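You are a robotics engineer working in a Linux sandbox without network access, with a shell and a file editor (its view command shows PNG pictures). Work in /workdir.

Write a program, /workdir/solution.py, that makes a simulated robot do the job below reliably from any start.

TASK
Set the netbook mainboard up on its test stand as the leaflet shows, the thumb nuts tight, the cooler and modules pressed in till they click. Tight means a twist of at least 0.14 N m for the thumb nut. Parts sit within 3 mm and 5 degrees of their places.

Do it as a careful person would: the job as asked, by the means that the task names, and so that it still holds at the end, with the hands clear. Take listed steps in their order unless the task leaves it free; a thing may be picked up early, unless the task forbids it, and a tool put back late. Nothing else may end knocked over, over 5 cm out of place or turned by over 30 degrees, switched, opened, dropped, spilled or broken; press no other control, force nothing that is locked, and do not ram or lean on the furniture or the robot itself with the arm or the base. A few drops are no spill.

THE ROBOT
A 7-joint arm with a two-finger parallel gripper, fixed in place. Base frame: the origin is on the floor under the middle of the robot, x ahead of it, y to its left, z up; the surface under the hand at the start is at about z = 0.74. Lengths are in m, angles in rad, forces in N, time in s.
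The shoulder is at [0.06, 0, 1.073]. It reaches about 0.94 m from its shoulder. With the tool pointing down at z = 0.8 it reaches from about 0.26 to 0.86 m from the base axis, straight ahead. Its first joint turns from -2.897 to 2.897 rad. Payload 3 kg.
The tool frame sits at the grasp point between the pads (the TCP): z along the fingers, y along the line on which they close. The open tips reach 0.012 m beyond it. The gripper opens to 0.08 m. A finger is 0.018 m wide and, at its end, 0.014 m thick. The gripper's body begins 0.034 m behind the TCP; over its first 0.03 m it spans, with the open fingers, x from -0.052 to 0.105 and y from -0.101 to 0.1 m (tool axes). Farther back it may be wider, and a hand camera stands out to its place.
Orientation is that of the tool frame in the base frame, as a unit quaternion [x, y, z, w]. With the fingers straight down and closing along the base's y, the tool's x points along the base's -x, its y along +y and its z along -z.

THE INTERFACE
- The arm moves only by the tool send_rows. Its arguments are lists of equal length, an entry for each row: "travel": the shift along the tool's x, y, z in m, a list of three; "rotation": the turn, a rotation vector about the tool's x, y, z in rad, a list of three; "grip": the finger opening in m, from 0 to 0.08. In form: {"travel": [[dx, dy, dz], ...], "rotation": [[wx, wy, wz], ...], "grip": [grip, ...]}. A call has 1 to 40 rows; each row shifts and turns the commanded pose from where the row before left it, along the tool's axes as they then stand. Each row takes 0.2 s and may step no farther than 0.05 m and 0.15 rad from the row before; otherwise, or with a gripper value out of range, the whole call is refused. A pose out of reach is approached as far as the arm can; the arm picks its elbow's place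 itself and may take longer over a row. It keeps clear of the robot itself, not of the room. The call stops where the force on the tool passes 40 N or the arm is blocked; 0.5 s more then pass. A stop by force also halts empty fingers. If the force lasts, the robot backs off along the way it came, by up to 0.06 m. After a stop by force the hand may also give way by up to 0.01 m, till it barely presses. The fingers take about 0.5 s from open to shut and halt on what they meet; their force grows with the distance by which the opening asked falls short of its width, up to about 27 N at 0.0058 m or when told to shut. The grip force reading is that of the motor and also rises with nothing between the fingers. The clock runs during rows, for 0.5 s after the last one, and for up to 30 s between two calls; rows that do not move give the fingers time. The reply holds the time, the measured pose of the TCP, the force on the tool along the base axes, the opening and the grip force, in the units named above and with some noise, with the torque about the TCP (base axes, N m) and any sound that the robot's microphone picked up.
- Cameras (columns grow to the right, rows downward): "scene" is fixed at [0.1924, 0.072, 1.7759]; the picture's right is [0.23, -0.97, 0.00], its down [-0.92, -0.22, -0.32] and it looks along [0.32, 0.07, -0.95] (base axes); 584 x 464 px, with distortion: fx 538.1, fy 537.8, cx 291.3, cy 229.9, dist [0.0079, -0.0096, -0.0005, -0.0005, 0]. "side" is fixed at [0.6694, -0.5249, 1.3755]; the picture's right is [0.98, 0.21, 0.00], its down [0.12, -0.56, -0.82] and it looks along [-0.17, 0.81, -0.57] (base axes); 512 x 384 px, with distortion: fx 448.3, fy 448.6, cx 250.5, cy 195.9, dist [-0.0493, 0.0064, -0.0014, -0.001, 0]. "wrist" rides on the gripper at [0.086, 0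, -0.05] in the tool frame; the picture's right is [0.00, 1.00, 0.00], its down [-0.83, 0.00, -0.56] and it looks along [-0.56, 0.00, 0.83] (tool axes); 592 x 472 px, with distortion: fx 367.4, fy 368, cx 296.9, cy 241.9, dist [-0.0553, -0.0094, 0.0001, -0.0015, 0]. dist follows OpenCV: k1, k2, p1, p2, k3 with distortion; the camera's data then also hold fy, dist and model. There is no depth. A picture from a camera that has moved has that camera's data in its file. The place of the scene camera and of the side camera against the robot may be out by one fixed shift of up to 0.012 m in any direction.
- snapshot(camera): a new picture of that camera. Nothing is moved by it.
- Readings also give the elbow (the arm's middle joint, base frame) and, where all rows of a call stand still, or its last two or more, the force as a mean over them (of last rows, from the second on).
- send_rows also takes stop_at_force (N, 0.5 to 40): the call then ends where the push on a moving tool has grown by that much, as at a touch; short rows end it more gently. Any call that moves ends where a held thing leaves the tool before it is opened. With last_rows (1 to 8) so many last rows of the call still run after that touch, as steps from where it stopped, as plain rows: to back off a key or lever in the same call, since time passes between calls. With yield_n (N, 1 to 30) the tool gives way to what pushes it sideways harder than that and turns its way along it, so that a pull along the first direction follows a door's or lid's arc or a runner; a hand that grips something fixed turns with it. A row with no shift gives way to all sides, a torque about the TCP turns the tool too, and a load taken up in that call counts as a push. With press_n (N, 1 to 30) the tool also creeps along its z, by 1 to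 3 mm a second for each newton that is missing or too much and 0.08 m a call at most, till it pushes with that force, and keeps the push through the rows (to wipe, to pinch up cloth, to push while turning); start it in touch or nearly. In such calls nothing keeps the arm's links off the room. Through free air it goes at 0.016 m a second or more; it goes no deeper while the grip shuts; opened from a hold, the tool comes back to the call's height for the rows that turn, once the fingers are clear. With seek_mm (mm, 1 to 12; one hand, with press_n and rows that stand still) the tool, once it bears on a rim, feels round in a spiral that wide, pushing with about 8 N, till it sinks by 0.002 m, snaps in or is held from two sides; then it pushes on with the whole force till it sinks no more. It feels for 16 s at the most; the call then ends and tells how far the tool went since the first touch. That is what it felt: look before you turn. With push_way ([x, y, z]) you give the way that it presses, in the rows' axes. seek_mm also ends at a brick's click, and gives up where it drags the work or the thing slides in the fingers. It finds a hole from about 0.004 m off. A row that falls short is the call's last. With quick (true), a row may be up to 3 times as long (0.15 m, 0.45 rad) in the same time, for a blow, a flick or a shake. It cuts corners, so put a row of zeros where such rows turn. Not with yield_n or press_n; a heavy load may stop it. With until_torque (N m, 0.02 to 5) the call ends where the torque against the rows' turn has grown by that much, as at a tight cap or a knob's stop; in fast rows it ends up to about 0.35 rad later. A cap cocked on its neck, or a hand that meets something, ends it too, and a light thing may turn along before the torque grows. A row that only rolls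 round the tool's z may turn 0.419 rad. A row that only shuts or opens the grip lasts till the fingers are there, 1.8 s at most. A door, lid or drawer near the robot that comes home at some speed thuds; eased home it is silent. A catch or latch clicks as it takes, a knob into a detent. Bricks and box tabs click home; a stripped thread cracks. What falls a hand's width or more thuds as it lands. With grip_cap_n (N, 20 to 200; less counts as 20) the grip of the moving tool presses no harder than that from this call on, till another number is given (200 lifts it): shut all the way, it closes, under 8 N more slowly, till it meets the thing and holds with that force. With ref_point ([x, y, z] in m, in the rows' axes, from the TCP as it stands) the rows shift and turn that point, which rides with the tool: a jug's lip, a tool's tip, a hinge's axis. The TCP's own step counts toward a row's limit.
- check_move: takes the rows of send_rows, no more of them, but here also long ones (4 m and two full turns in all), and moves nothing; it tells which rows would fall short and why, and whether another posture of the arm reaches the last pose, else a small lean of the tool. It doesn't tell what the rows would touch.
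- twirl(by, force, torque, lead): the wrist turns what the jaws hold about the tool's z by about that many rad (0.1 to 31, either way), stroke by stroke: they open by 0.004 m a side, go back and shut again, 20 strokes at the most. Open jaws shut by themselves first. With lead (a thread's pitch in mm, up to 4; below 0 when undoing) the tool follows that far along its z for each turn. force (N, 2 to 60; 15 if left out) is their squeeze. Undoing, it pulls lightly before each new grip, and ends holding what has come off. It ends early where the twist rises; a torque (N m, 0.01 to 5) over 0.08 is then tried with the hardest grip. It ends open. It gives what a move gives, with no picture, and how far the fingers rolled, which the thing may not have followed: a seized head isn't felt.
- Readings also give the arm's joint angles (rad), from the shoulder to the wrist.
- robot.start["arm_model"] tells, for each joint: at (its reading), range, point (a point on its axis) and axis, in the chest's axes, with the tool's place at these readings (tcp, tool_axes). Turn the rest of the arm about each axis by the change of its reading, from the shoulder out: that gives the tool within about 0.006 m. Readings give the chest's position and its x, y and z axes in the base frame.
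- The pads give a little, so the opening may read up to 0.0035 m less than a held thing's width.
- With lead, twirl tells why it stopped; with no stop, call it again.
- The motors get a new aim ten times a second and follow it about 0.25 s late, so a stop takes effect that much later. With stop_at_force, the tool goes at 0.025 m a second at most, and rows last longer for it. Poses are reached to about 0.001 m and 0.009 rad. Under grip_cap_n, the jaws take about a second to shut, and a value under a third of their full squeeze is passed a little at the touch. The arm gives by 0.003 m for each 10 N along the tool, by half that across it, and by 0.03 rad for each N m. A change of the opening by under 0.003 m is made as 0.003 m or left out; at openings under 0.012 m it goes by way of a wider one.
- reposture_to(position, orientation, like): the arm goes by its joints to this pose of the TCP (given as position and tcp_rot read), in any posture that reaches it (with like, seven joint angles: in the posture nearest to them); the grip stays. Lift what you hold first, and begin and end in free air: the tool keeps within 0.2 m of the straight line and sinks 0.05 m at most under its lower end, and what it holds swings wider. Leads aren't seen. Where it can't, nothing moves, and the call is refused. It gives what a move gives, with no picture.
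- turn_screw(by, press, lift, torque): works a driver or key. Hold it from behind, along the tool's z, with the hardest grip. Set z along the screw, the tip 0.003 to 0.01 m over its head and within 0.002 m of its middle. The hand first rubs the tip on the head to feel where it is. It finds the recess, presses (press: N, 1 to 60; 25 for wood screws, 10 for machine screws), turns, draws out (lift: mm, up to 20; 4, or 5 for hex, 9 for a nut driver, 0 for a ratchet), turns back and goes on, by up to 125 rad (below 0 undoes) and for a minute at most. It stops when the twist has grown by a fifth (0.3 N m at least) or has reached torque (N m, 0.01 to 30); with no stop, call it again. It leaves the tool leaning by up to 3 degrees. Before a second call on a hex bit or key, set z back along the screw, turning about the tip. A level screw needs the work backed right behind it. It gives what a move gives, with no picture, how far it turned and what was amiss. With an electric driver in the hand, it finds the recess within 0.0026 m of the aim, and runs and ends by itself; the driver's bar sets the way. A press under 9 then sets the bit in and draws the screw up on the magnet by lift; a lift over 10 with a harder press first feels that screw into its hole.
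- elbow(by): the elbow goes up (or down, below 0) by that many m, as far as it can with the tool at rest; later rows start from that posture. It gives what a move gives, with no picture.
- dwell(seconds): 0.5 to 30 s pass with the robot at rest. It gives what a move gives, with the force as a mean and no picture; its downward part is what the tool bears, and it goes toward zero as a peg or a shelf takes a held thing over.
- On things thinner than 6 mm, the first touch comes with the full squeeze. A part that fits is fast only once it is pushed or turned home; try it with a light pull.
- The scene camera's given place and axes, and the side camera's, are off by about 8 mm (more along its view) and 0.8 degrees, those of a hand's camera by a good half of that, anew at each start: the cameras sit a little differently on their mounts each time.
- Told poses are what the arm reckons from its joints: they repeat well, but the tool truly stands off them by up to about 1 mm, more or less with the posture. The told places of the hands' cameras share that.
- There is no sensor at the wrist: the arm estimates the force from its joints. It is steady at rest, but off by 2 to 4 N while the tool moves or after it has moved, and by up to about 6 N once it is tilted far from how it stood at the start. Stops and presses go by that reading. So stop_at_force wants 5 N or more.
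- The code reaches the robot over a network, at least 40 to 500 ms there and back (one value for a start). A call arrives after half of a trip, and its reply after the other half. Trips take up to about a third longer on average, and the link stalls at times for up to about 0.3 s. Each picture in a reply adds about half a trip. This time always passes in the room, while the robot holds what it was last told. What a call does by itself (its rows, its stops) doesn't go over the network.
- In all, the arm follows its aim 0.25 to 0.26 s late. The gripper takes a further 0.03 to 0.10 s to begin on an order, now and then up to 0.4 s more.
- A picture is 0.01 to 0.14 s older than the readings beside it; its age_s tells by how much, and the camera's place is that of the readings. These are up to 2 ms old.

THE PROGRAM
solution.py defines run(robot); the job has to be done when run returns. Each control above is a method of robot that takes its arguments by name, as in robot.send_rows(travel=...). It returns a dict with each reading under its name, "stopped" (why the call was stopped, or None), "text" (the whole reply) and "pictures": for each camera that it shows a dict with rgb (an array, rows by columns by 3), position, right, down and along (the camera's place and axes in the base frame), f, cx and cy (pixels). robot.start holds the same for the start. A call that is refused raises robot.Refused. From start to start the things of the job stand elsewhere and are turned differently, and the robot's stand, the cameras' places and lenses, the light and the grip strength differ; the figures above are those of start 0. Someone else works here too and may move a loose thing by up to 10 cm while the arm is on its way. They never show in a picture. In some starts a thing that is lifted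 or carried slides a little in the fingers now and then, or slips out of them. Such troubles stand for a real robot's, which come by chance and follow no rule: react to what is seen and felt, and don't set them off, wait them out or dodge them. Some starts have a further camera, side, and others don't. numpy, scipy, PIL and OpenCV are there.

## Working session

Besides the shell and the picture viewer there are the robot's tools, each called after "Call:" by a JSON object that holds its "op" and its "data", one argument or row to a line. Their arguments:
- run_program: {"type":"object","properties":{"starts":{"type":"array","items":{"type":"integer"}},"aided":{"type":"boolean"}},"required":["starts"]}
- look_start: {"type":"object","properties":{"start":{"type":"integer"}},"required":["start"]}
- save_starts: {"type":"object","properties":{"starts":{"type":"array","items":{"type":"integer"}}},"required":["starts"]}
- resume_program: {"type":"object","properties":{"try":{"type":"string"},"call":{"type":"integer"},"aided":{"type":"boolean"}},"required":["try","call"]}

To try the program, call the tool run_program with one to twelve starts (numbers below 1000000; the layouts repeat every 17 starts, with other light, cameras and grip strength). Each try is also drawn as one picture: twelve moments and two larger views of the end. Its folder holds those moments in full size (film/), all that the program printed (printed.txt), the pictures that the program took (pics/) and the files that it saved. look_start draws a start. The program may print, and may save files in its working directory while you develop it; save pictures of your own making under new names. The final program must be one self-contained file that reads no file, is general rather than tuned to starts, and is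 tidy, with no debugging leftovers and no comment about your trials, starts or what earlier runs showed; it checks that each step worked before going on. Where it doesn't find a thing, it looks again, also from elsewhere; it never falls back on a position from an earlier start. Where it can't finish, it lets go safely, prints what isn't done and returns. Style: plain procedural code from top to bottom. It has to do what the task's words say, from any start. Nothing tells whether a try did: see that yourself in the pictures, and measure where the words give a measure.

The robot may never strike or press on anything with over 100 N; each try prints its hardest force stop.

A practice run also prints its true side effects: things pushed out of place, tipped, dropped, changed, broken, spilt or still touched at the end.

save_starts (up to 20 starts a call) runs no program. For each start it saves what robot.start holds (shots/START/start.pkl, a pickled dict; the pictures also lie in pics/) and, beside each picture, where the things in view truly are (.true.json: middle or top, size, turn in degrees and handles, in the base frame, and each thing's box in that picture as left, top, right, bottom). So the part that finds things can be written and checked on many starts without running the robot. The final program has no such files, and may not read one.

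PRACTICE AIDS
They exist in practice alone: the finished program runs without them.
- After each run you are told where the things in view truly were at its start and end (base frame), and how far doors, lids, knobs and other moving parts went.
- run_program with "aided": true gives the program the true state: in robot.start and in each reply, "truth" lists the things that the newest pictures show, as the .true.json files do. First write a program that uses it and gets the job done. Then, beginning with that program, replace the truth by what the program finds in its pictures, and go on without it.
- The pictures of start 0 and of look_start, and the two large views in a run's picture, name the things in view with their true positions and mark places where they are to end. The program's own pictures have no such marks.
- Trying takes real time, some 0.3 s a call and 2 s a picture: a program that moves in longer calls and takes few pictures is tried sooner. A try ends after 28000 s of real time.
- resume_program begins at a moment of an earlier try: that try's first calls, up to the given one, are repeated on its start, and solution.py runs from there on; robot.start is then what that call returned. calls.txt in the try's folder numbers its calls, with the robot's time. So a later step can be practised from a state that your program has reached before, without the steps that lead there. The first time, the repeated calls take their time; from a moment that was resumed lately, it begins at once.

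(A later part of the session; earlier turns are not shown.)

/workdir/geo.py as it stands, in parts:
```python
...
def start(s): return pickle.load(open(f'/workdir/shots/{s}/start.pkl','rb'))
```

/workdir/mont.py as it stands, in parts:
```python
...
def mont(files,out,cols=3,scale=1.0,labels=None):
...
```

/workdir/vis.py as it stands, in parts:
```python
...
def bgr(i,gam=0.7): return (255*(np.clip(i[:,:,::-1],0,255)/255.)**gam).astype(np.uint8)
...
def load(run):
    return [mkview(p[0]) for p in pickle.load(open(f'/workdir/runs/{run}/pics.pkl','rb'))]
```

View /workdir/tmp/lay.png

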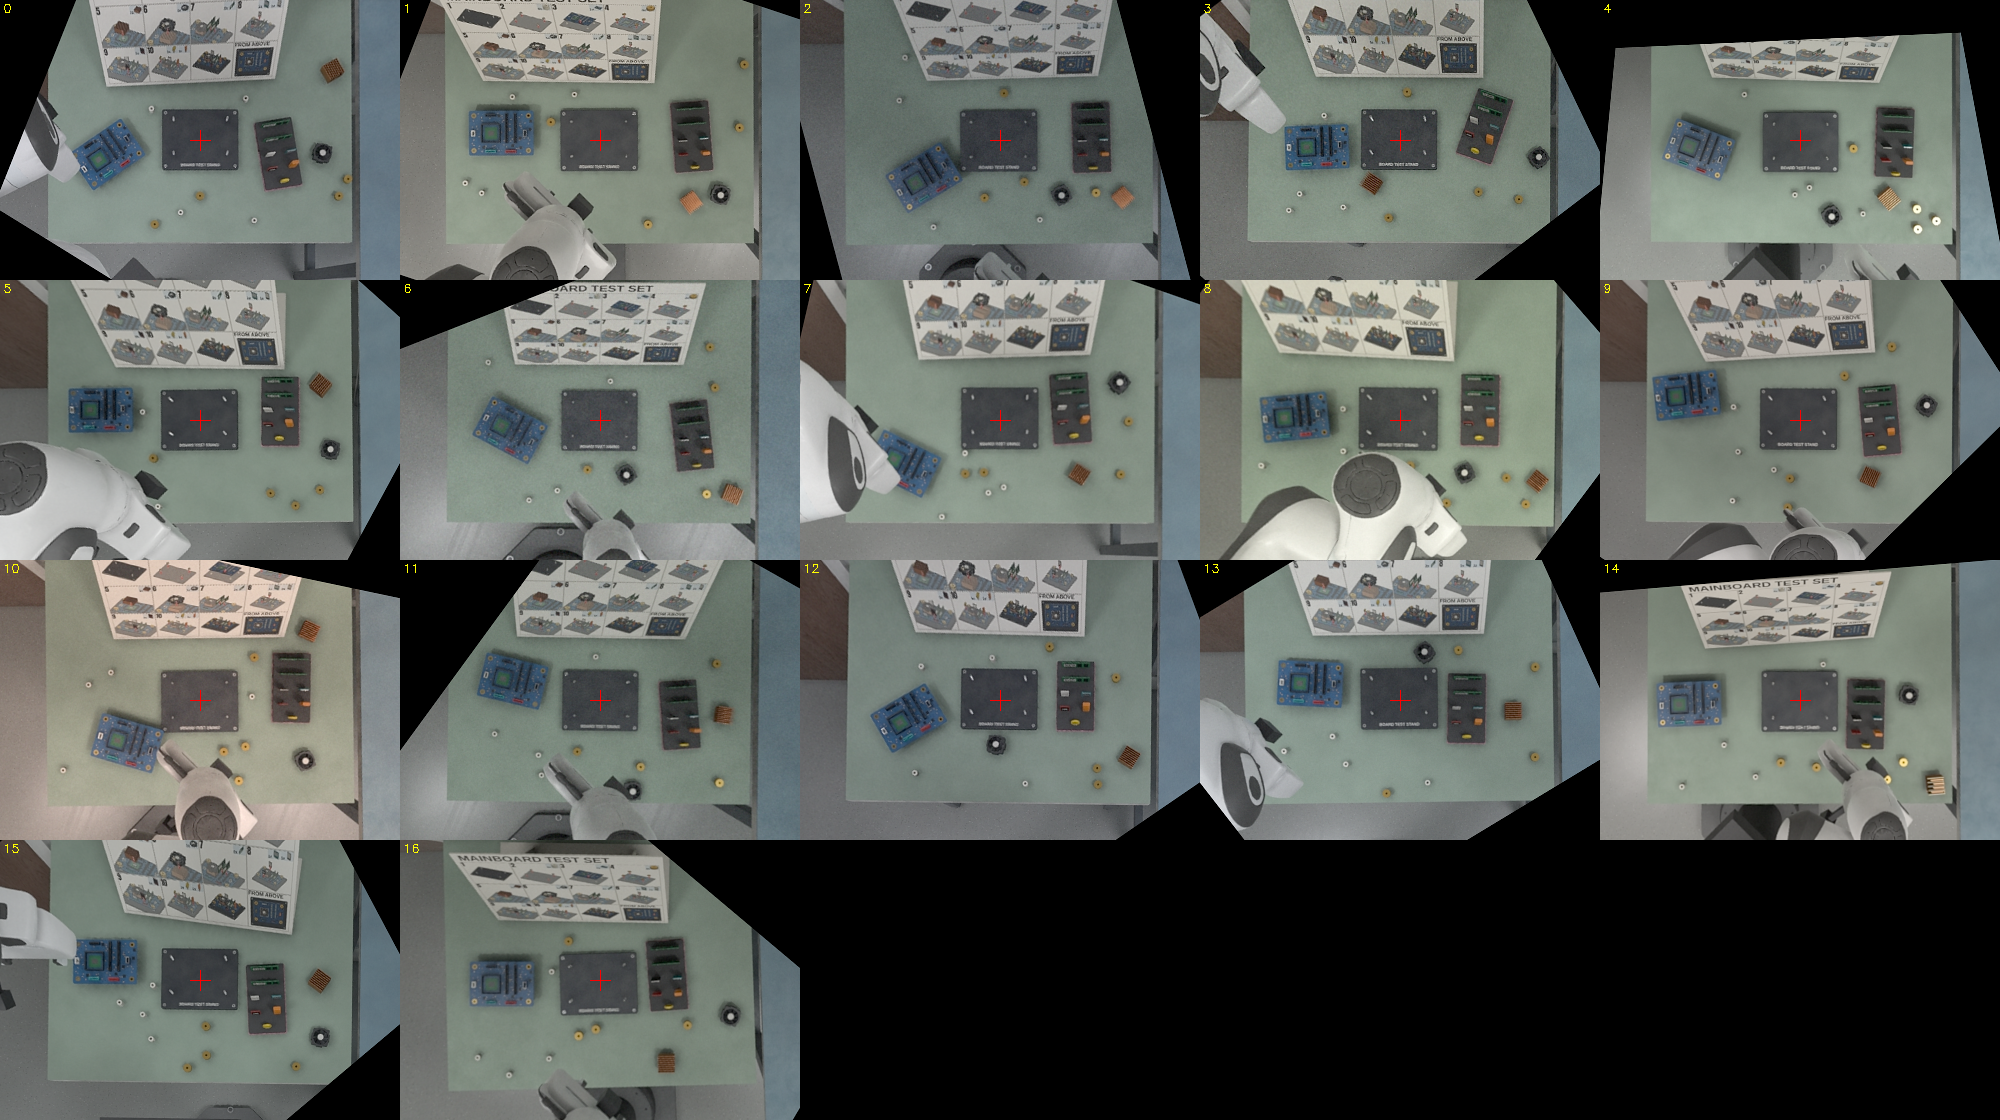

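```bash
cd /workdir && cat lay.py && cat m1.py && cat m3.py && cat ba1.py && cat mont.py geo.py && cat solution.py | tail -30 && ls runs shots/0 shots/0/pics tmp
```

```text
from vis import *
import geo,json
from mont import mont
ims=[]
for s in range(17):
    v=mkview(geo.start(s)['pictures']['scene'])
    x=np.array([0.55,0.25,0.745,0]);res=0.004
    im=ortho(v,x,1.0,1.0,res);g=np.log(np.where(im.mean(2)>1,im.mean(2),60)+8)
    best=(-9,)
    for yaw in np.radians(np.arange(-135,45,2)):
        a=(np.arange(81)-40)*res;A,B=np.meshgrid(a,-a);u=A*np.cos(yaw)+B*np.sin(yaw);w=-A*np.sin(yaw)+B*np.cos(yaw)
        d=np.maximum(abs(u)-0.0945,abs(w)-0.0745);k=(d>0)*(d<0.016)/((d>0)*(d<0.016)).sum()-(d<0)/(d<0).sum()
        m=cv2.filter2D(np.clip(g,*np.percentile(g,[8,60])),-1,k.astype(np.float32));i,j=np.unravel_index(m.argmax(),m.shape)
        if m.max()>best[0]: best=(m.max(),yaw,j,i)
    xs=np.array([x[0]+(best[2]+.5)*res-.5,x[1]+.5-(best[3]+.5)*res,0.74,best[1]])
    print(s,xs[:2],round(np.degrees(xs[3])),round(best[0],2),end=' | ')
    o=bgr(ortho(v,xs,1.0,0.7,0.0025));cv2.drawMarker(o,(200,140),(0,0,255));ims.append(o)
mont(ims,'tmp/a.png',5,1)
from vis import *
from mont import mont
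h,P,O=pickle.load(open('ba1.pkl','rb'))
V=[corr(v,h) for v in load('006_start0')];W=[corr(v,h) for v in load('005_start0')]
def fr(P):
    d=P[1]+P[3]-P[0]-P[2];return np.r_[P.mean(0),np.arctan2(d[1],d[0])]
xs=fr(P[:4]);xb=fr(P[4:])
def overlay(v,P,sc=4,pad=12,lines=None,gam=0.6):
    uv=proj(v,P);a=np.maximum(uv.min(0)-pad,0).astype(int);b=(uv.max(0)+pad).astype(int)
    im=cv2.resize(bgr(v['img'][a[1]:b[1],a[0]:b[0]],gam),None,fx=sc,fy=sc,interpolation=cv2.INTER_CUBIC)
    for q in (uv-a+.5)*sc-.5: cv2.circle(im,tuple(int(round(t*8)) for t in q),6,(0,0,255),-1,cv2.LINE_AA,3)
    return im
def vert(v,x,w,hh,res,gam=0.6):
    "picture on the vertical plane through x along its yaw; z from x[2]"
    a=(np.arange(int(w/res))+.5)*res-w/2;b=hh/2-(np.arange(int(hh/res))+.5)*res
    A,B=np.meshgrid(a,b);uv=proj(v,place(x,np.stack([A,A*0,B],-1))).astype(np.float32)
    return bgr(cv2.remap(v['img'],uv[...,0],uv[...,1],cv2.INTER_CUBIC),gam)
def at(x,p,dyaw=0): return np.r_[place(x,np.array(p)*1e-3),x[3]+dyaw]
if __name__=='__main__':
    print(xs,np.degrees(xs[3]),xb,np.degrees(xb[3]))
    ims=[]
    for vi,p,dy in ((12,(-66,-32,15),0),(12,(66,-32,15),0),(13,(-66,-32,15),0),(13,(66,-32,15),0),(14,(-66,-32,15),-1.57),(14,(-66,52,15),-1.57),(9,(66,-32,15),1.57),(9,(66,52,15),1.57)):
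        ims.append(grid(vert(V[vi],at(xs,p,dy),0.024,0.04,0.0001),0.024,0.04,0.0001,0.005))
    mont(ims,'tmp/a.png',8,1)
from m1 import *
def box(c,w,d,z0,z1): return np.array([[c[0]+a*w/2,c[1]+b*d/2,z] for z in (z0,z1) for a,b in ((-1,-1),(1,-1),(1,1),(-1,1))])
def cyl(c,r,z0,z1,n=32,r1=None):
    a=np.arange(n)*2*np.pi/n
    return np.vstack([np.c_[c[0]+rr*np.cos(a),c[1]+rr*np.sin(a),a*0+z] for z,rr in ((z0,r),(z1,r1 or r))])
def sil(v,Q,step=3):
    uv=proj(v,Q);k=cv2.convexHull(uv.astype(np.float32),clockwise=True,returnPoints=False).ravel()
    out=[]
    for i,j in zip(k,np.roll(k,-1)):
        L=np.linalg.norm(uv[j]-uv[i]);n=max(1,int(L/step))
        out+=[(i,j,(s+.5)/n) for s in range(n) if n<3 or 0<s<n-1]
    o=np.array(out);return o[:,0].astype(int),o[:,1].astype(int),o[:,2:]
def fit(views,fn,x,col,reach=(4,3,2,2),keep=None,show=None):
    x=np.array(x,float);col=np.array(col,float);col/=np.linalg.norm(col)
    for rc in reach:
        Q=fn(x);D=[]
        for v in views:
            i,j,t=sil(v,Q);P=Q[i]*(1-t)+Q[j]*t;T=Q[j]-Q[i];T/=np.linalg.norm(T,axis=1)[:,None]
            uv,n,w=measure(v,P,T,np.tile(col,(len(P),1)),rc)
            if keep is not None: w=w*keep(P,T)
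            D.append((v,i,j,t,uv,n,np.sqrt(np.minimum(w/ (np.percentile(w,70)+1e-6),1))))
        def f(x):
            Q=fn(x);return np.concatenate([((proj(v,Q[i]*(1-t)+Q[j]*t)-uv)*n).sum(1)*w for v,i,j,t,uv,n,w in D])
        r=least_squares(f,x,loss='cauchy',f_scale=0.3);x=r.x
    if show is not None:
        Q=fn(x)
        for v,i,j,t,uv,n,w in D: show.append(overlay(v,Q[i]*(1-t)+Q[j]*t,3))
    return x,np.median(abs(r.fun))
if __name__=='__main__':
    np.set_printoptions(precision=2)
    B=V[16:24]+W[0:4]
    for name,x,col in (('frame',(-24,0,45,45,6),(0,-.5,-1)),('m1',(14,12,6,72,5),(0,-.5,-1)),('m2',(35,12,6,72,5),(0,-.5,-1)),('drive',(-24,42.5,25.5,6,5),(0,-.5,-1)),('teal',(-24,-43,25.5,6,5),(0,1,-1)),('red',(24,-44,25.5,6,5),(1,0,-1)),('white',(-65,0,9,14.5,7),(1,.3,-.7)),('usb',(60,0,8.5,16,11),(1,.3,-1))):
        print(name,*fit(B,lambda x:place(xb,box(x[:2],x[2],x[3],0,x[4])*1e-3),x,col))
    print('pcb',*fit(B,lambda x:place(xb,box(x[:2],x[2],x[3],-x[4],0)*1e-3),(0,0,156,108,2),(-1,-.5,1)))
    print('plate',*fit(V[:16],lambda x:place(xs,box(x[:2],x[2],x[3],-x[4],0)*1e-3),(0,0,190,150,8),(-1,-1,-1)))
    for c in ((-66,-37),(66,-37),(-66,47),(66,47)):
        print('stud',*fit(V[8:16],lambda x:place(xs,np.vstack([cyl(x[:2],x[2],0,x[3]-3),cyl(x[:2],1.5,x[3],x[3])])*1e-3),(*c,2.5,21),(1,1,1)))
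    print('spacer',*fit([W[16],W[5],V[17],V[19],V[20],V[9]],lambda x:cyl(x[:2],x[2],740.2,x[3])*1e-3,(324,210,6,752),(1,-.5,.5)))
    print('spacer',*fit(V[8:21],lambda x:cyl(x[:2],x[2],740.2,x[3])*1e-3,(455,442,6,752),(1,-.5,.5)))
    print('nut',*fit([W[16],W[4]],lambda x:cyl(x[:2],x[2],740.2,x[3])*1e-3,(387,205,10,752),(1,0,-1)))
    print('sink',*fit([W[15]],lambda x:place(np.r_[x[:2]*1e-3,0.7402,np.radians(x[2])],box((0,0),40,40,0,22)*1e-3),(839,192,75),(1,-1,0)))
    xr=np.array([0.6,0.15,0.74,np.radians(-36)])
    R=W[7:13]
    ims=[grid(bgr(ortho(W[7],xr,0.1,0.2,0.0002,0.014),0.5),0.1,0.2,0.0002),grid(bgr(ortho(W[13],np.array([0.676,0.065,0.755,np.radians(-149)]),0.06,0.06,0.0001),0.4),0.06,0.06,0.0001,0.005)]
    mont(ims,'tmp/a.png',2,1)
from vis import *
V=load('006_start0')
xs=np.array([0.469,0.299,0.748,np.radians(-43)]);xb=np.array([0.296,0.436,0.7636,np.radians(-11)])
P=np.vstack([place(xs,np.array([[-77,84,0],[100,78,0],[-81,-53,0],[97,-58,0]])*1e-3*0.97),place(xb,np.array([[-66,42,0],[66,42,0],[-66,-42,0],[66,-42,0]])*1e-3)])
def find(v,p,kind,w):
    res=0.00025
    uv=proj(v,p)
    if not(12<uv[0]<580 and 12<uv[1]<460): return None
    if uv[1]>345 and (uv[0]<165 or uv[0]>430): return None
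    im=ortho(v,np.r_[p,0],w,w,res)
    g=im.mean(2) if kind==0 else im[...,0]-im[...,2]
    ro,ri=(0.0042,0.0013) if kind==0 else (0.006,0.003)
    n=int(ro*1.35/res);y,x=np.mgrid[-n:n+1,-n:n+1]*res;r=np.hypot(x,y)
    t=cv2.GaussianBlur(((r<ro)&(r>ri)).astype(np.float32),(0,0),2)
    m=cv2.matchTemplate(g,t,cv2.TM_CCOEFF_NORMED);_,s,_,l=cv2.minMaxLoc(m)
    if s<0.8: return None
    c=p+np.array([(l[0]+n+.5)*res-w/2,w/2-(l[1]+n+.5)*res,0])
    col=np.array([1,1,1])/3 if kind==0 else np.array([1,0,-1])/1.4
    for it in range(3):
        M=circle(c,ro,col,32)
        uv,nn,wt=measure(v,M[:,:3],M[:,3:6],M[:,6:],2)
        if (wt>0).sum()<20: return None
        def f(x): 
            M=circle(np.r_[x[:2],c[2]],x[2],col,32);return ((proj(v,M[:,:3])-uv)*nn).sum(1)*(wt>0)
        r=least_squares(f,np.r_[c[:2],ro],x_scale=1e-3,loss='soft_l1',f_scale=0.3);c[:2]=r.x[:2];ro=r.x[2]
    return proj(v,c),ro
h=np.zeros(6)
for it in range(3):
    O=[]
    for i,v in enumerate(V[:24]):
        for j in range(8):
            r=find(corr(v,h),P[j],j//4,0.045 if it==0 else 0.022)
            if r is not None and ((j<4)==(i<16) or it): O.append((i,j,r[0],r[1]))
    def f(x,n=6,O=O): return np.concatenate([proj(corr(V[i],x[:n]),x[n+3*j:n+3+3*j])-uv for i,j,uv,_ in O])
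    r=least_squares(f,np.r_[h,P.ravel()],x_scale=1e-3,loss='soft_l1',f_scale=0.5);h=r.x[:6];P=r.x[6:].reshape(-1,3)
    print(len(O),h*1e3,np.sqrt(np.mean(r.fun**2)))
print(P)
for a in (0,4): print([round(1e3*np.linalg.norm(P[a+i]-P[a+j]),2) for i,j in ((0,1),(2,3),(0,2),(1,3),(0,3),(1,2))])
for i in range(24): print(i,' '.join('%d:%5.2f,%5.2f'%(o[1],*e) for o,e in zip(O,r.fun.reshape(-1,2)) if o[0]==i))
print([np.median([o[3] for o in O if o[1]//4==k]) for k in (0,1)])
for n in (7,8,10):
    r=least_squares(f,np.r_[h,np.zeros(n-6),P.ravel()],x_scale=1e-3,loss='soft_l1',f_scale=0.5,args=(n,));print(r.x[:n]*1e3,np.sqrt(np.mean(r.fun**2)),r.x[n+2::3])
pickle.dump((h,P,O),open('ba1.pkl','wb'))
import sys,cv2,numpy as np
def mont(files,out,cols=3,scale=1.0,labels=None):
    ims=[cv2.imread(f) if isinstance(f,str) else f for f in files]
    ims=[cv2.resize(i,None,fx=scale,fy=scale,interpolation=cv2.INTER_CUBIC) for i in ims]
    h=max(i.shape[0] for i in ims);w=max(i.shape[1] for i in ims)
    rows=(len(ims)+cols-1)//cols
    M=np.zeros((rows*h,cols*w,3),np.uint8)
    for k,i in enumerate(ims):
        r,c=divmod(k,cols)
        i=i.copy()
        t=labels[k] if labels else (files[k][-28:] if isinstance(files[k],str) else str(k))
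        cv2.putText(i,t,(3,12),0,0.4,(0,255,255),1)
        M[r*h:r*h+i.shape[0],c*w:c*w+i.shape[1]]=i
    cv2.imwrite(out,M)
if __name__=='__main__':
    mont(sys.argv[4:],sys.argv[1],int(sys.argv[2]),float(sys.argv[3]))
import numpy as np,cv2,pickle,json
def ray(p,uv):
    K=np.array([[p['f'],0,p['cx']],[0,p['fy'],p['cy']],[0,0,1]])
    n=cv2.undistortPoints(np.array(uv,float).reshape(-1,1,2),K,np.array(p['dist'],float)).reshape(-1,2)
    return n[:,:1]*np.array(p['right'])+n[:,1:]*np.array(p['down'])+np.array(p['along'])
def onz(p,uv,z):
    d=ray(p,uv);o=np.array(p['position'])
    return o+d*((z-o[2])/d[:,2])[:,None]
def tri(ps,uvs):
    A=np.zeros((3,3));b=np.zeros(3)
    for p,uv in zip(ps,uvs):
        d=ray(p,uv)[0];d/=np.linalg.norm(d);M=np.eye(3)-np.outer(d,d);A+=M;b+=M@np.array(p['position'])
    return np.linalg.solve(A,b)
def start(s): return pickle.load(open(f'/workdir/shots/{s}/start.pkl','rb'))
def dump(): pickle.dump(S.pics,open('pics.pkl','wb'))
def place(x,P): return Rot.from_euler('z',x[3]).apply(np.array(P)*1e-3)+x[:3]
XS=np.array([0.4881,0.3043,0.748,-0.7855]);XB=np.array([0.2965,0.4359,0.764,-0.1845]);XR=np.array([0.60004,0.14168,0.74,np.radians(-35.7)])
XM=np.r_[place(XS,(0,5,14)),XS[3]]
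def Rz(a): return Rot.from_euler('z',a).as_matrix()
def heading(R):
    y=np.arctan2(-R[0,1],R[1,1]); return y,np.arcsin(-R[2,0])
def pick(c,yaw,tilt,opening,tag):
    R=down(yaw,tilt); to(S.p*[1,1,0]+[0,0,max(S.p[2],0.88)],heading(S.R)[0] if 0 else yaw,0,fine=0); to(c*[1,1,0]+[0,0,0.87],yaw,tilt,grip=opening,fine=0)
    go(c+[0,0,0.04],R); go(c+[0,0,0.025],R); go(c,R,step=0.002,stop_at_force=8); show(tag+' at',c); snap(); still(1,0.0); show('shut',c); snap(); off=S.R.T@(c-S.p); dz(0.02,0.002); show('up',c); dz(0.07); snap(); return off
def put(t,yaw,tilt,off,h,opening,force=32,extra=0.012):
    R=down(yaw,tilt); t=t-R@off; to(t+[0,0,0.09],yaw,tilt,fine=0); go(t+[0,0,h+0.012],R); go(t+[0,0,h+0.003],R); snap(); show('over',t)
    go(t-[0,0,0.002],R,step=0.001,stop_at_force=7); show('touch',t); snap()
    for k in range(int(extra/0.001)):
        note(S.robot.send_rows(travel=[list(R.T@[0,0,-0.001])],rotation=[[0,0,0]],grip=[0.0])); show(' p',t)
        if S.r['ft_force'][2]>force or 'click' in S.r['text']: break
    print(S.r.keys())
    snap(); still(3,opening); show('open',t); dz(0.05,0.01); snap()
def run(robot):
    init(robot)
    X=XS[3];Y=X+np.pi/2
    off=pick(np.array([0.8392,0.1919,0.7625]),np.radians(-15.2),0.2,0.06,'sink')
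    put(place(XM,(-24,0,22.5+1.5)),Y,0.2,off,0.007,0.05)
    off=pick(np.array([0.676,0.065,0.757]),np.radians(31),0,0.06,'fan')
    put(place(XM,(-24,0,23.5-5+17)),Y,0,off,0.006,0.054)
    off=pick(place(XR,(0,32.8,4+30-2)),XR[3]+np.pi/2,0,0.079,'mem')
    put(place(XM,(14,12,1+30-2)),X+np.pi,0,off,0.006,0.076)
    off=pick(place(XR,(26,-3.6,4+30)),XR[3],0,0.014,'radio')
    put(place(XM,(-24,-43.8,1+30)),X,0,off,0.006,0.007)
    dump()
runs:
002_start1
003_start0
004_start0
005_start0
006_start0
007_start0
008_start0
009_start0
010_start0

shots/0:
pics
start.pkl

shots/0/pics:
000_scene.json
000_scene.png
000_scene.true.json
000_side.json
000_side.png
000_side.true.json
000_wrist.json
000_wrist.png
000_wrist.true.json

tmp:
a.png
b.png
c.png
l0.png
l1.png
l2.png
lay.png
```

```bash
cd /workdir && python3 -c "
import pickle
d=pickle.load(open('shots/0/start.pkl','rb'))
for k,v in d.items():
    if k not in('pictures','text'): print(k,v)
print({k:(v if k!='rgb' else v.shape) for k,v in d['pictures']['wrist'].items()})
"; cat shots/0/pics/*scene.true.json | head -60; cat runs/010_start0/printed.txt | cut -c1-200 | head -90
```

```text
stopped None
t 0.0
position [0.1998, 0.4189, 1.0795]
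tcp_rot [0.0, 1.0, 0.0, 0.0]
ft_force [0.0, 0.0, 0.0]
ft_torque [0.0, 0.0, 0.0]
finger_gap 0.0799
finger_force 0.0
joint angles [1.23, -0.325, 0.017, 2.398, 0.005, 1.07, 1.244]
elbow [0.051, -0.021, 1.3991]
chest position [-0.0, 0.0002, 1.0731]
chest axes [[1.0, 0.0, 0.0], [0.0, 1.0, 0.0], [0.0, 0.0, 1.0]]
arm_model {'at': [1.23063, -0.32498, 0.01693, 2.39721, 0.00611, 1.06919, 1.2439], 'range': [[-2.86234, 2.86234], [-1.72788, 1.72788], [-2.86234, 2.86234], [0.10472, 3.03687], [-2.86234, 2.86234], [-0.57596, 3.12414], [-3.64774, 2.07694]], 'point': [[0.06, 0.0, 0.0], [0.06, 0.0, 0.0], [0.0263, -0.0951, 0.2995], [0.0511, -0.021, 0.3258], [0.1715, 0.3356, 0.2136], [0.1715, 0.3356, 0.2136], [0.1998, 0.419, 0.1066]], 'axis': [[0.0, 0.0, 1.0], [-0.9427, 0.3336, 0.0], [-0.1065, -0.301, 0.9476], [-0.948, 0.3184, -0.0054], [0.2816, 0.8304, -0.4807], [-0.947, 0.3211, -0.0001], [0.0001, 0.0001, -1.0]], 'slides': [False, False, False, False, False, False, False], 'tcp': [0.1998, 0.419, 0.0066], 'tool_axes': [[-1.0, 0.0, -0.0001], [0.0, 1.0, 0.0001], [0.0001, 0.0001, -1.0]]}
{'position': array([0.1138, 0.4191, 1.1303]), 'right': array([-3.0e-04,  1.0e+00,  1.6e-03]), 'down': array([ 8.270e-01, -7.000e-04,  5.622e-01]), 'along': array([ 0.5622,  0.0014, -0.827 ]), 'f': 367.4, 'cx': 296.9, 'cy': 241.9, 'fy': 368.0, 'dist': array([-0.0553, -0.0094,  0.0001, -0.0015,  0.    ]), 'model': 'radial', 'age_s': 0.029, 'rgb': (472, 592, 3)}
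{"time_s": 0.0, "things": [{"name": "nylon spacer", "centre": [0.455, 0.442, 0.746], "size": [0.013, 0.012, 0.012], "yaw": -36.0, "tilt": 0, "foot_top_z": [0.74, 0.752], "box": [135, 237, 144, 245]}, {"name": "nylon spacer", "centre": [0.324, 0.21, 0.746], "size": [0.013, 0.012, 0.012], "yaw": -6.0, "tilt": 0, "foot_top_z": [0.74, 0.752], "box": [231, 328, 238, 336]}, {"name": "nylon spacer", "centre": [0.439, 0.067, 0.746], "size": [0.013, 0.012, 0.012], "yaw": -104.0, "tilt": 0, "foot_top_z": [0.74, 0.752], "box": [318, 287, 324, 295]}, {"name": "nylon spacer", "centre": [0.639, 0.295, 0.746], "size": [0.013, 0.012, 0.012], "yaw": -164.0, "tilt": 0, "foot_top_z": [0.74, 0.752], "box": [231, 172, 237, 180]}, {"name": "netbook mainboard", "centre": [0.296, 0.436, 0.769], "size": [0.156, 0.108, 0.013], "yaw": -11.0, "tilt": 0, "foot_top_z": [0.762, 0.775], "box": [70, 270, 158, 368]}, {"name": "thumb nut", "centre": [0.387, 0.205, 0.746], "size": [0.02, 0.019, 0.013], "yaw": 34.0, "tilt": 0, "foot_top_z": [0.74, 0.753], "box": [240, 295, 250, 306]}, {"name": "thumb nut", "centre": [0.675, -0.025, 0.746], "size": [0.02, 0.019, 0.013], "yaw": -30.0, "tilt": 0, "foot_top_z": [0.74, 0.753], "box": [383, 186, 394, 197]}, {"name": "thumb nut", "centre": [0.258, 0.234, 0.746], "size": [0.02, 0.019, 0.013], "yaw": -161.0, "tilt": 0, "foot_top_z": [0.74, 0.753], "box": [206, 358, 217, 369]}, {"name": "thumb nut", "centre": [0.63, -0.039, 0.746], "size": [0.02, 0.019, 0.013], "yaw": 70.0, "tilt": 0, "foot_top_z": [0.74, 0.753], "box": [386, 208, 396, 218]}, {"name": "copper heat sink", "centre": [0.839, 0.192, 0.751], "size": [0.04, 0.04, 0.022], "yaw": 75.0, "tilt": 0, "foot_top_z": [0.74, 0.762], "box": [291, 91, 316, 117]}, {"name": "clip-on fan", "centre": [0.676, 0.065, 0.747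], "size": [0.045, 0.045, 0.015], "yaw": -149.0, "tilt": 0, "foot_top_z": [0.74, 0.755], "box": [333, 170, 358, 194]}, {"name": "memory module", "centre": [0.64, 0.198, 0.759], "size": [0.003, 0.068, 0.03], "yaw": -126.0, "tilt": 3, "foot_top_z": [0.744, 0.774], "box": [267, 169, 292, 194]}, {"name": "memory module", "centre": [0.619, 0.168, 0.759], "size": [0.003, 0.068, 0.03], "yaw": -126.0, "tilt": 3, "foot_top_z": [0.744, 0.774], "box": [278, 182, 304, 206]}, {"name": "drive card", "centre": [0.577, 0.153, 0.765], "size": [0.022, 0.003, 0.042], "yaw": -36.0, "tilt": 3, "foot_top_z": [0.744, 0.786], "box": [289, 206, 298, 219]}, {"name": "radio card", "centre": [0.619, 0.123, 0.759], "size": [0.022, 0.003, 0.03], "yaw": -36.0, "tilt": 3, "foot_top_z": [0.744, 0.774], "box": [308, 193, 317, 204]}, {"name": "fault code display", "centre": [0.556, 0.124, 0.761], "size": [0.022, 0.003, 0.034], "yaw": -36.0, "tilt": 3, "foot_top_z": [0.744, 0.778], "box": [300, 221, 309, 232]}]}sink at t441 [-0.2 -0.4  0.4] F [-1.0, 0.7, 1.7] M [0.05, -0.3, -0.22] gap 59.5 0.0
shut t442 [-0.2 -0.3  0.8] F [-1.0, 0.9, 2.2] M [0.08, -0.31, -0.22] gap 39.9 27.2
up t445 [ 0.4 -0.8 20.7] F [-1.6, 1.4, -3.7] M [-0.17, -0.45, -0.3] gap 39.9 27.3
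over t450 [-0.6 -0.4  9.3] F [-1.6, -1.0, 1.1] M [0.02, -0.2, 0.1] gap 39.9 27.4
touch t454 [0.6 0.5 1.1] F [-1.4, 0.2, 1.9] M [-0.04, -0.2, 0.17] gap 39.9 27.0 stopped in row 12: the force on the tool changed by as much 
 p t454 [0.6 0.5 1. ] F [-2.3, -0.1, 4.5] M [-0.04, -0.22, 0.17] gap 39.9 27.3
 p t455 [0.7 0.5 1. ] F [-2.4, -0.1, 6.9] M [-0.08, -0.2, 0.17] gap 39.9 26.7
 p t456 [0.7 0.5 1. ] F [-2.9, -0.8, 9.4] M [-0.08, -0.17, 0.16] gap 39.9 26.8
 p t457 [0.7 0.5 0.9] F [-3.7, -1.1, 11.7] M [-0.09, -0.18, 0.14] gap 39.9 27.2
 p t458 [0.7 0.5 0.9] F [-4.3, -1.4, 13.6] M [-0.12, -0.15, 0.13] gap 39.9 26.9
 p t458 [0.7 0.5 0.9] F [-4.9, -1.8, 15.9] M [-0.1, -0.14, 0.11] gap 39.9 26.9
 p t459 [0.7 0.5 0.8] F [-5.2, -2.2, 17.8] M [-0.1, -0.11, 0.12] gap 39.9 26.6
 p t460 [0.7 0.5 0.8] F [-5.3, -2.5, 18.5] M [-0.11, -0.11, 0.14] gap 39.9 26.9
 p t461 [0.8 0.5 0.7] F [-5.8, -2.8, 20.5] M [-0.11, -0.09, 0.13] gap 39.9 26.6
 p t462 [0.8 0.5 0.6] F [-6.4, -3.3, 22.5] M [-0.08, -0.09, 0.13] gap 39.9 26.7
 p t462 [ 0.9  0.  -0.6] F [-6.7, -5.9, 24.5] M [-0.03, -0.11, 0.09] gap 39.9 26.8 heard: snap
 p t463 [ 0.9  0.  -0.6] F [-7.5, -6.7, 26.3] M [-0.07, -0.19, 0.17] gap 39.9 26.9
dict_keys(['stopped', 'text', 't', 'position', 'tcp_rot', 'ft_force', 'ft_torque', 'finger_gap', 'finger_force', 'joint angles', 'elbow', "joints allow a turn about the tool's z of", 'chest position',
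open t465 [ 0.9  0.1 -0.6] F [-0.8, 0.1, 1.8] M [0.02, -0.17, 0.14] gap 49.8 0.0
fan at t476 [ 0.  -0.3 -0.4] F [-0.9, 0.2, 2.0] M [-0.05, -0.27, 0.0] gap 59.9 0.2
shut t478 [-0.1  0.1 -0.2] F [-0.3, 0.3, 1.0] M [-0.08, -0.23, -0.08] gap 44.2 26.8
up t480 [ 0.3  0.1 19.3] F [-0.4, 1.0, -0.9] M [-0.02, -0.2, -0.29] gap 44.2 26.7
over t487 [-0.2  0.6  8.9] F [-0.9, 0.5, 2.3] M [0.05, -0.42, 0.1] gap 44.2 27.3
touch t489 [ 0.9 -0.3  5.6] F [-0.2, 0.4, 1.6] M [0.04, -0.31, 0.05] gap 44.2 26.5 stopped in row 8: the force on the tool changed by as much a
 p t490 [ 0.9 -0.3  5.5] F [-0.5, 0.2, 3.1] M [0.02, -0.32, 0.06] gap 44.2 26.9
 p t491 [ 0.9 -0.3  5.4] F [-1.5, -0.5, 5.4] M [0.04, -0.33, 0.04] gap 44.2 27.4
 p t492 [ 0.9 -0.3  5.4] F [-2.3, -1.1, 7.7] M [0.03, -0.32, 0.03] gap 44.2 27.0
 p t492 [ 0.9 -0.3  5.4] F [-2.8, -1.6, 10.0] M [0.0, -0.3, 0.03] gap 44.2 27.0
 p t493 [ 0.9 -0.3  5.3] F [-3.6, -2.0, 12.4] M [-0.02, -0.28, 0.03] gap 44.2 27.0
 p t494 [ 0.9 -0.3  5.3] F [-4.1, -2.6, 14.9] M [-0.03, -0.25, 0.03] gap 44.2 27.0
 p t495 [ 0.9 -0.3  5.2] F [-4.6, -3.1, 17.4] M [-0.05, -0.21, 0.04] gap 44.2 26.9
 p t495 [ 0.6 -0.8  4.3] F [-5.9, -3.9, 18.2] M [0.01, -0.37, 0.02] gap 44.2 26.8 heard: snap
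 p t496 [ 0.6 -0.8  4.3] F [-6.3, -3.4, 20.4] M [0.0, -0.35, 0.01] gap 44.2 27.1
 p t497 [ 0.6 -0.8  4.3] F [-7.0, -4.0, 22.9] M [-0.01, -0.32, 0.02] gap 44.2 27.0
 p t498 [ 0.6 -0.7  4.3] F [-7.7, -4.7, 25.4] M [-0.03, -0.31, 0.0] gap 44.2 27.0
 p t498 [ 0.6 -0.7  4.2] F [-8.4, -5.0, 27.8] M [-0.06, -0.29, 0.02] gap 44.2 26.5
dict_keys(['stopped', 'text', 't', 'position', 'tcp_rot', 'ft_force', 'ft_torque', 'finger_gap', 'finger_force', 'joint angles', 'elbow', "joints allow a turn about the tool's z of", 'chest position',
open t501 [-0.8  0.3  4.1] F [-0.4, 0.4, 0.3] M [0.15, -0.37, -0.01] gap 54.2 0.1
mem at t511 [-0.4  0.3  0.1] F [-0.3, 0.5, 1.1] M [-0.05, -0.2, -0.09] gap 79.2 0.1
shut t513 [-0.4  0.3  0.2] F [-0.7, 0.2, 1.0] M [-0.04, -0.2, -0.09] gap 67.1 27.3
up t516 [-0.4 -0.  19.5] F [-0.6, 1.6, -1.8] M [-0.11, -0.26, -0.3] gap 67.1 27.0
over t521 [ 0.2 -0.5  8.8] F [-0.1, 0.1, 0.7] M [-0.18, -0.12, -0.02] gap 67.1 27.1
touch t524 [ 0.7 -0.7  3.3] F [-1.1, 0.9, 3.1] M [-0.23, -0.29, 0.0] gap 67.1 26.8 stopped in row 9: the force on the tool changed by as much a
 p t525 [ 0.6 -0.7  3.3] F [1.4, 1.5, 4.3] M [-0.26, -0.27, 0.05] gap 67.1 27.0
 p t526 [ 0.7 -0.7  3.3] F [1.2, 0.9, 6.8] M [-0.37, -0.21, 0.07] gap 67.1 26.7
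 p t526 [ 0.7 -0.7  3.2] F [1.1, 2.6, 7.4] M [-0.34, -0.18, 0.03] gap 67.1 26.6
 p t527 [ 0.8 -0.7  3.2] F [-2.3, -0.8, 11.7] M [-0.23, -0.47, 0.0] gap 67.1 26.8
 p t528 [ 0.9 -0.7  3.1] F [-2.5, -1.2, 12.3] M [-0.3, -0.38, 0.07] gap 67.1 27.2
 p t529 [ 0.9 -0.7  3.1] F [-3.1, -0.4, 14.5] M [-0.35, -0.31, 0.07] gap 67.1 26.6
 p t530 [ 0.9 -0.6  3. ] F [-4.0, -0.7, 16.8] M [-0.4, -0.25, 0.07] gap 67.1 27.0
 p t530 [ 0.9 -0.6  3. ] F [-4.8, -1.3, 19.2] M [-0.43, -0.24, 0.07] gap 67.1 26.6
 p t531 [ 1.  -0.6  3. ] F [-5.6, -1.8, 21.4] M [-0.44, -0.2, 0.08] gap 67.1 26.9
 p t532 [ 1.  -0.6  3. ] F [-6.1, -2.1, 23.6] M [-0.48, -0.17, 0.07] gap 67.1 26.7
 p t533 [ 1.  -0.6  3. ] F [-6.9, -2.7, 26.1] M [-0.5, -0.13, 0.07] gap 67.1 27.5
 p t534 [ 0.9 -0.3 -3.1] F [-3.9, -1.3, 16.2] M [-0.48, -0.32, 0.11] gap 67.2 26.8 heard: snap
dict_keys(['stopped', 'text', 't', 'position', 'tcp_rot', 'ft_force', 'ft_torque', 'finger_gap', 'finger_force', 'joint angles', 'elbow', "joints allow a turn about the tool's z of", 'chest position',
open t535 [ 0.8 -0.2 -3.1] F [-1.1, 0.7, 0.8] M [-0.16, -0.28, 0.17] gap 76.0 0.0
radio at t550 [-1.1  0.5 -1.6] F [-0.7, 1.7, 1.7] M [-0.19, -0.06, 0.02] gap 13.9 0.1
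shut t551 [-1.   0.5 -1.5] F [-0.7, 1.8, 1.6] M [-0.2, -0.06, 0.03] gap 2.5 26.9
up t554 [-0.6  0.6 18.5] F [-0.9, 1.4, -0.5] M [0.0, -0.13, 0.04] gap 2.5 26.3
over t559 [-0.1  0.2  8.8] F [-0.9, 1.0, 1.2] M [-0.09, -0.23, -0.07] gap 0.0 21.2
touch t562 [-0.4  0.4 -2.4] F [-1.8, 0.4, 1.8] M [-0.09, -0.35, 0.05] gap 0.0 21.1
 p t562 [-0.5  0.2 -3.5] F [-1.4, 0.2, 2.4] M [-0.11, -0.32, 0.04] gap 0.0 21.5
 p t563 [-0.4  0.1 -4.4] F [-1.1, 1.0, 2.7] M [-0.19, -0.26, -0.01] gap 0.0 21.1
 p t564 [-0.3  0.4 -5.5] F [-0.7, 0.7, 1.7] M [-0.19, -0.25, 0.02] gap 0.0 21.0
 p t565 [-0.3  0.3 -6.5] F [-1.1, 1.4, 1.2] M [-0.26, -0.33, 0.0] gap 0.0 21.1
 p t566 [-0.4  0.5 -7.4] F [-0.3, 1.7, 0.9] M [-0.28, -0.24, -0.03] gap 0.0 21.3
 p t566 [-0.4  0.5 -8.7] F [-1.0, 1.5, 0.8] M [-0.32, -0.3, -0.01] gap 0.0 21.3
 p t567 [-0.3  0.4 -9.6] F [-0.5, 1.8, 1.3] M [-0.33, -0.23, 0.03] gap 0.0 21.1
 p t568 [ -0.2   0.5 -10.5] F [-0.4, 1.1, 2.3] M [-0.25, -0.2, 0.02] gap 0.0 21.1
 p t569 [ -0.4   0.3 -11.4] F [0.4, 0.9, 2.6] M [-0.24, -0.09, 0.06] gap 0.0 21.1
 p t570 [ -0.3   0.4 -11.7] F [0.0, 1.1, 4.8] M [-0.26, -0.13, 0.06] gap 0.0 21.4
 p t570 [ -0.3   0.4 -11.7] F [-0.2, 0.9, 6.1] M [-0.27, -0.12, 0.05] gap 0.0 20.8
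 p t571 [ -0.3   0.4 -11.8] F [-0.8, 0.3, 8.3] M [-0.27, -0.09, 0.06] gap 0.0 20.3
dict_keys(['stopped', 'text', 't', 'position', 'tcp_rot', 'ft_force', 'ft_torque', 'finger_gap', 'finger_force', 'joint angles', 'elbow', "joints allow a turn about the tool's z of", 'chest position',
open t573 [ -1.6  -1.1 -10.8] F [-4.8, -2.8, 4.1] M [-0.04, -0.4, -0.09] gap 5.0 0.0
```

```bash
cd /workdir && python3 -c "
from vis import *
from mont import mont
W=load('005_start0');print(len(W))
mont([bgr(W[i]['img'],1) for i in (0,4,7,9,13,15)],'tmp/a.png',3,1)
W=load('010_start0');print(len(W))
mont([bgr(W[i]['img'],1) for i in (2,3,9,10,16,17,21,22,24)],'tmp/b.png',3,1)
"
```

```text
17
28
```

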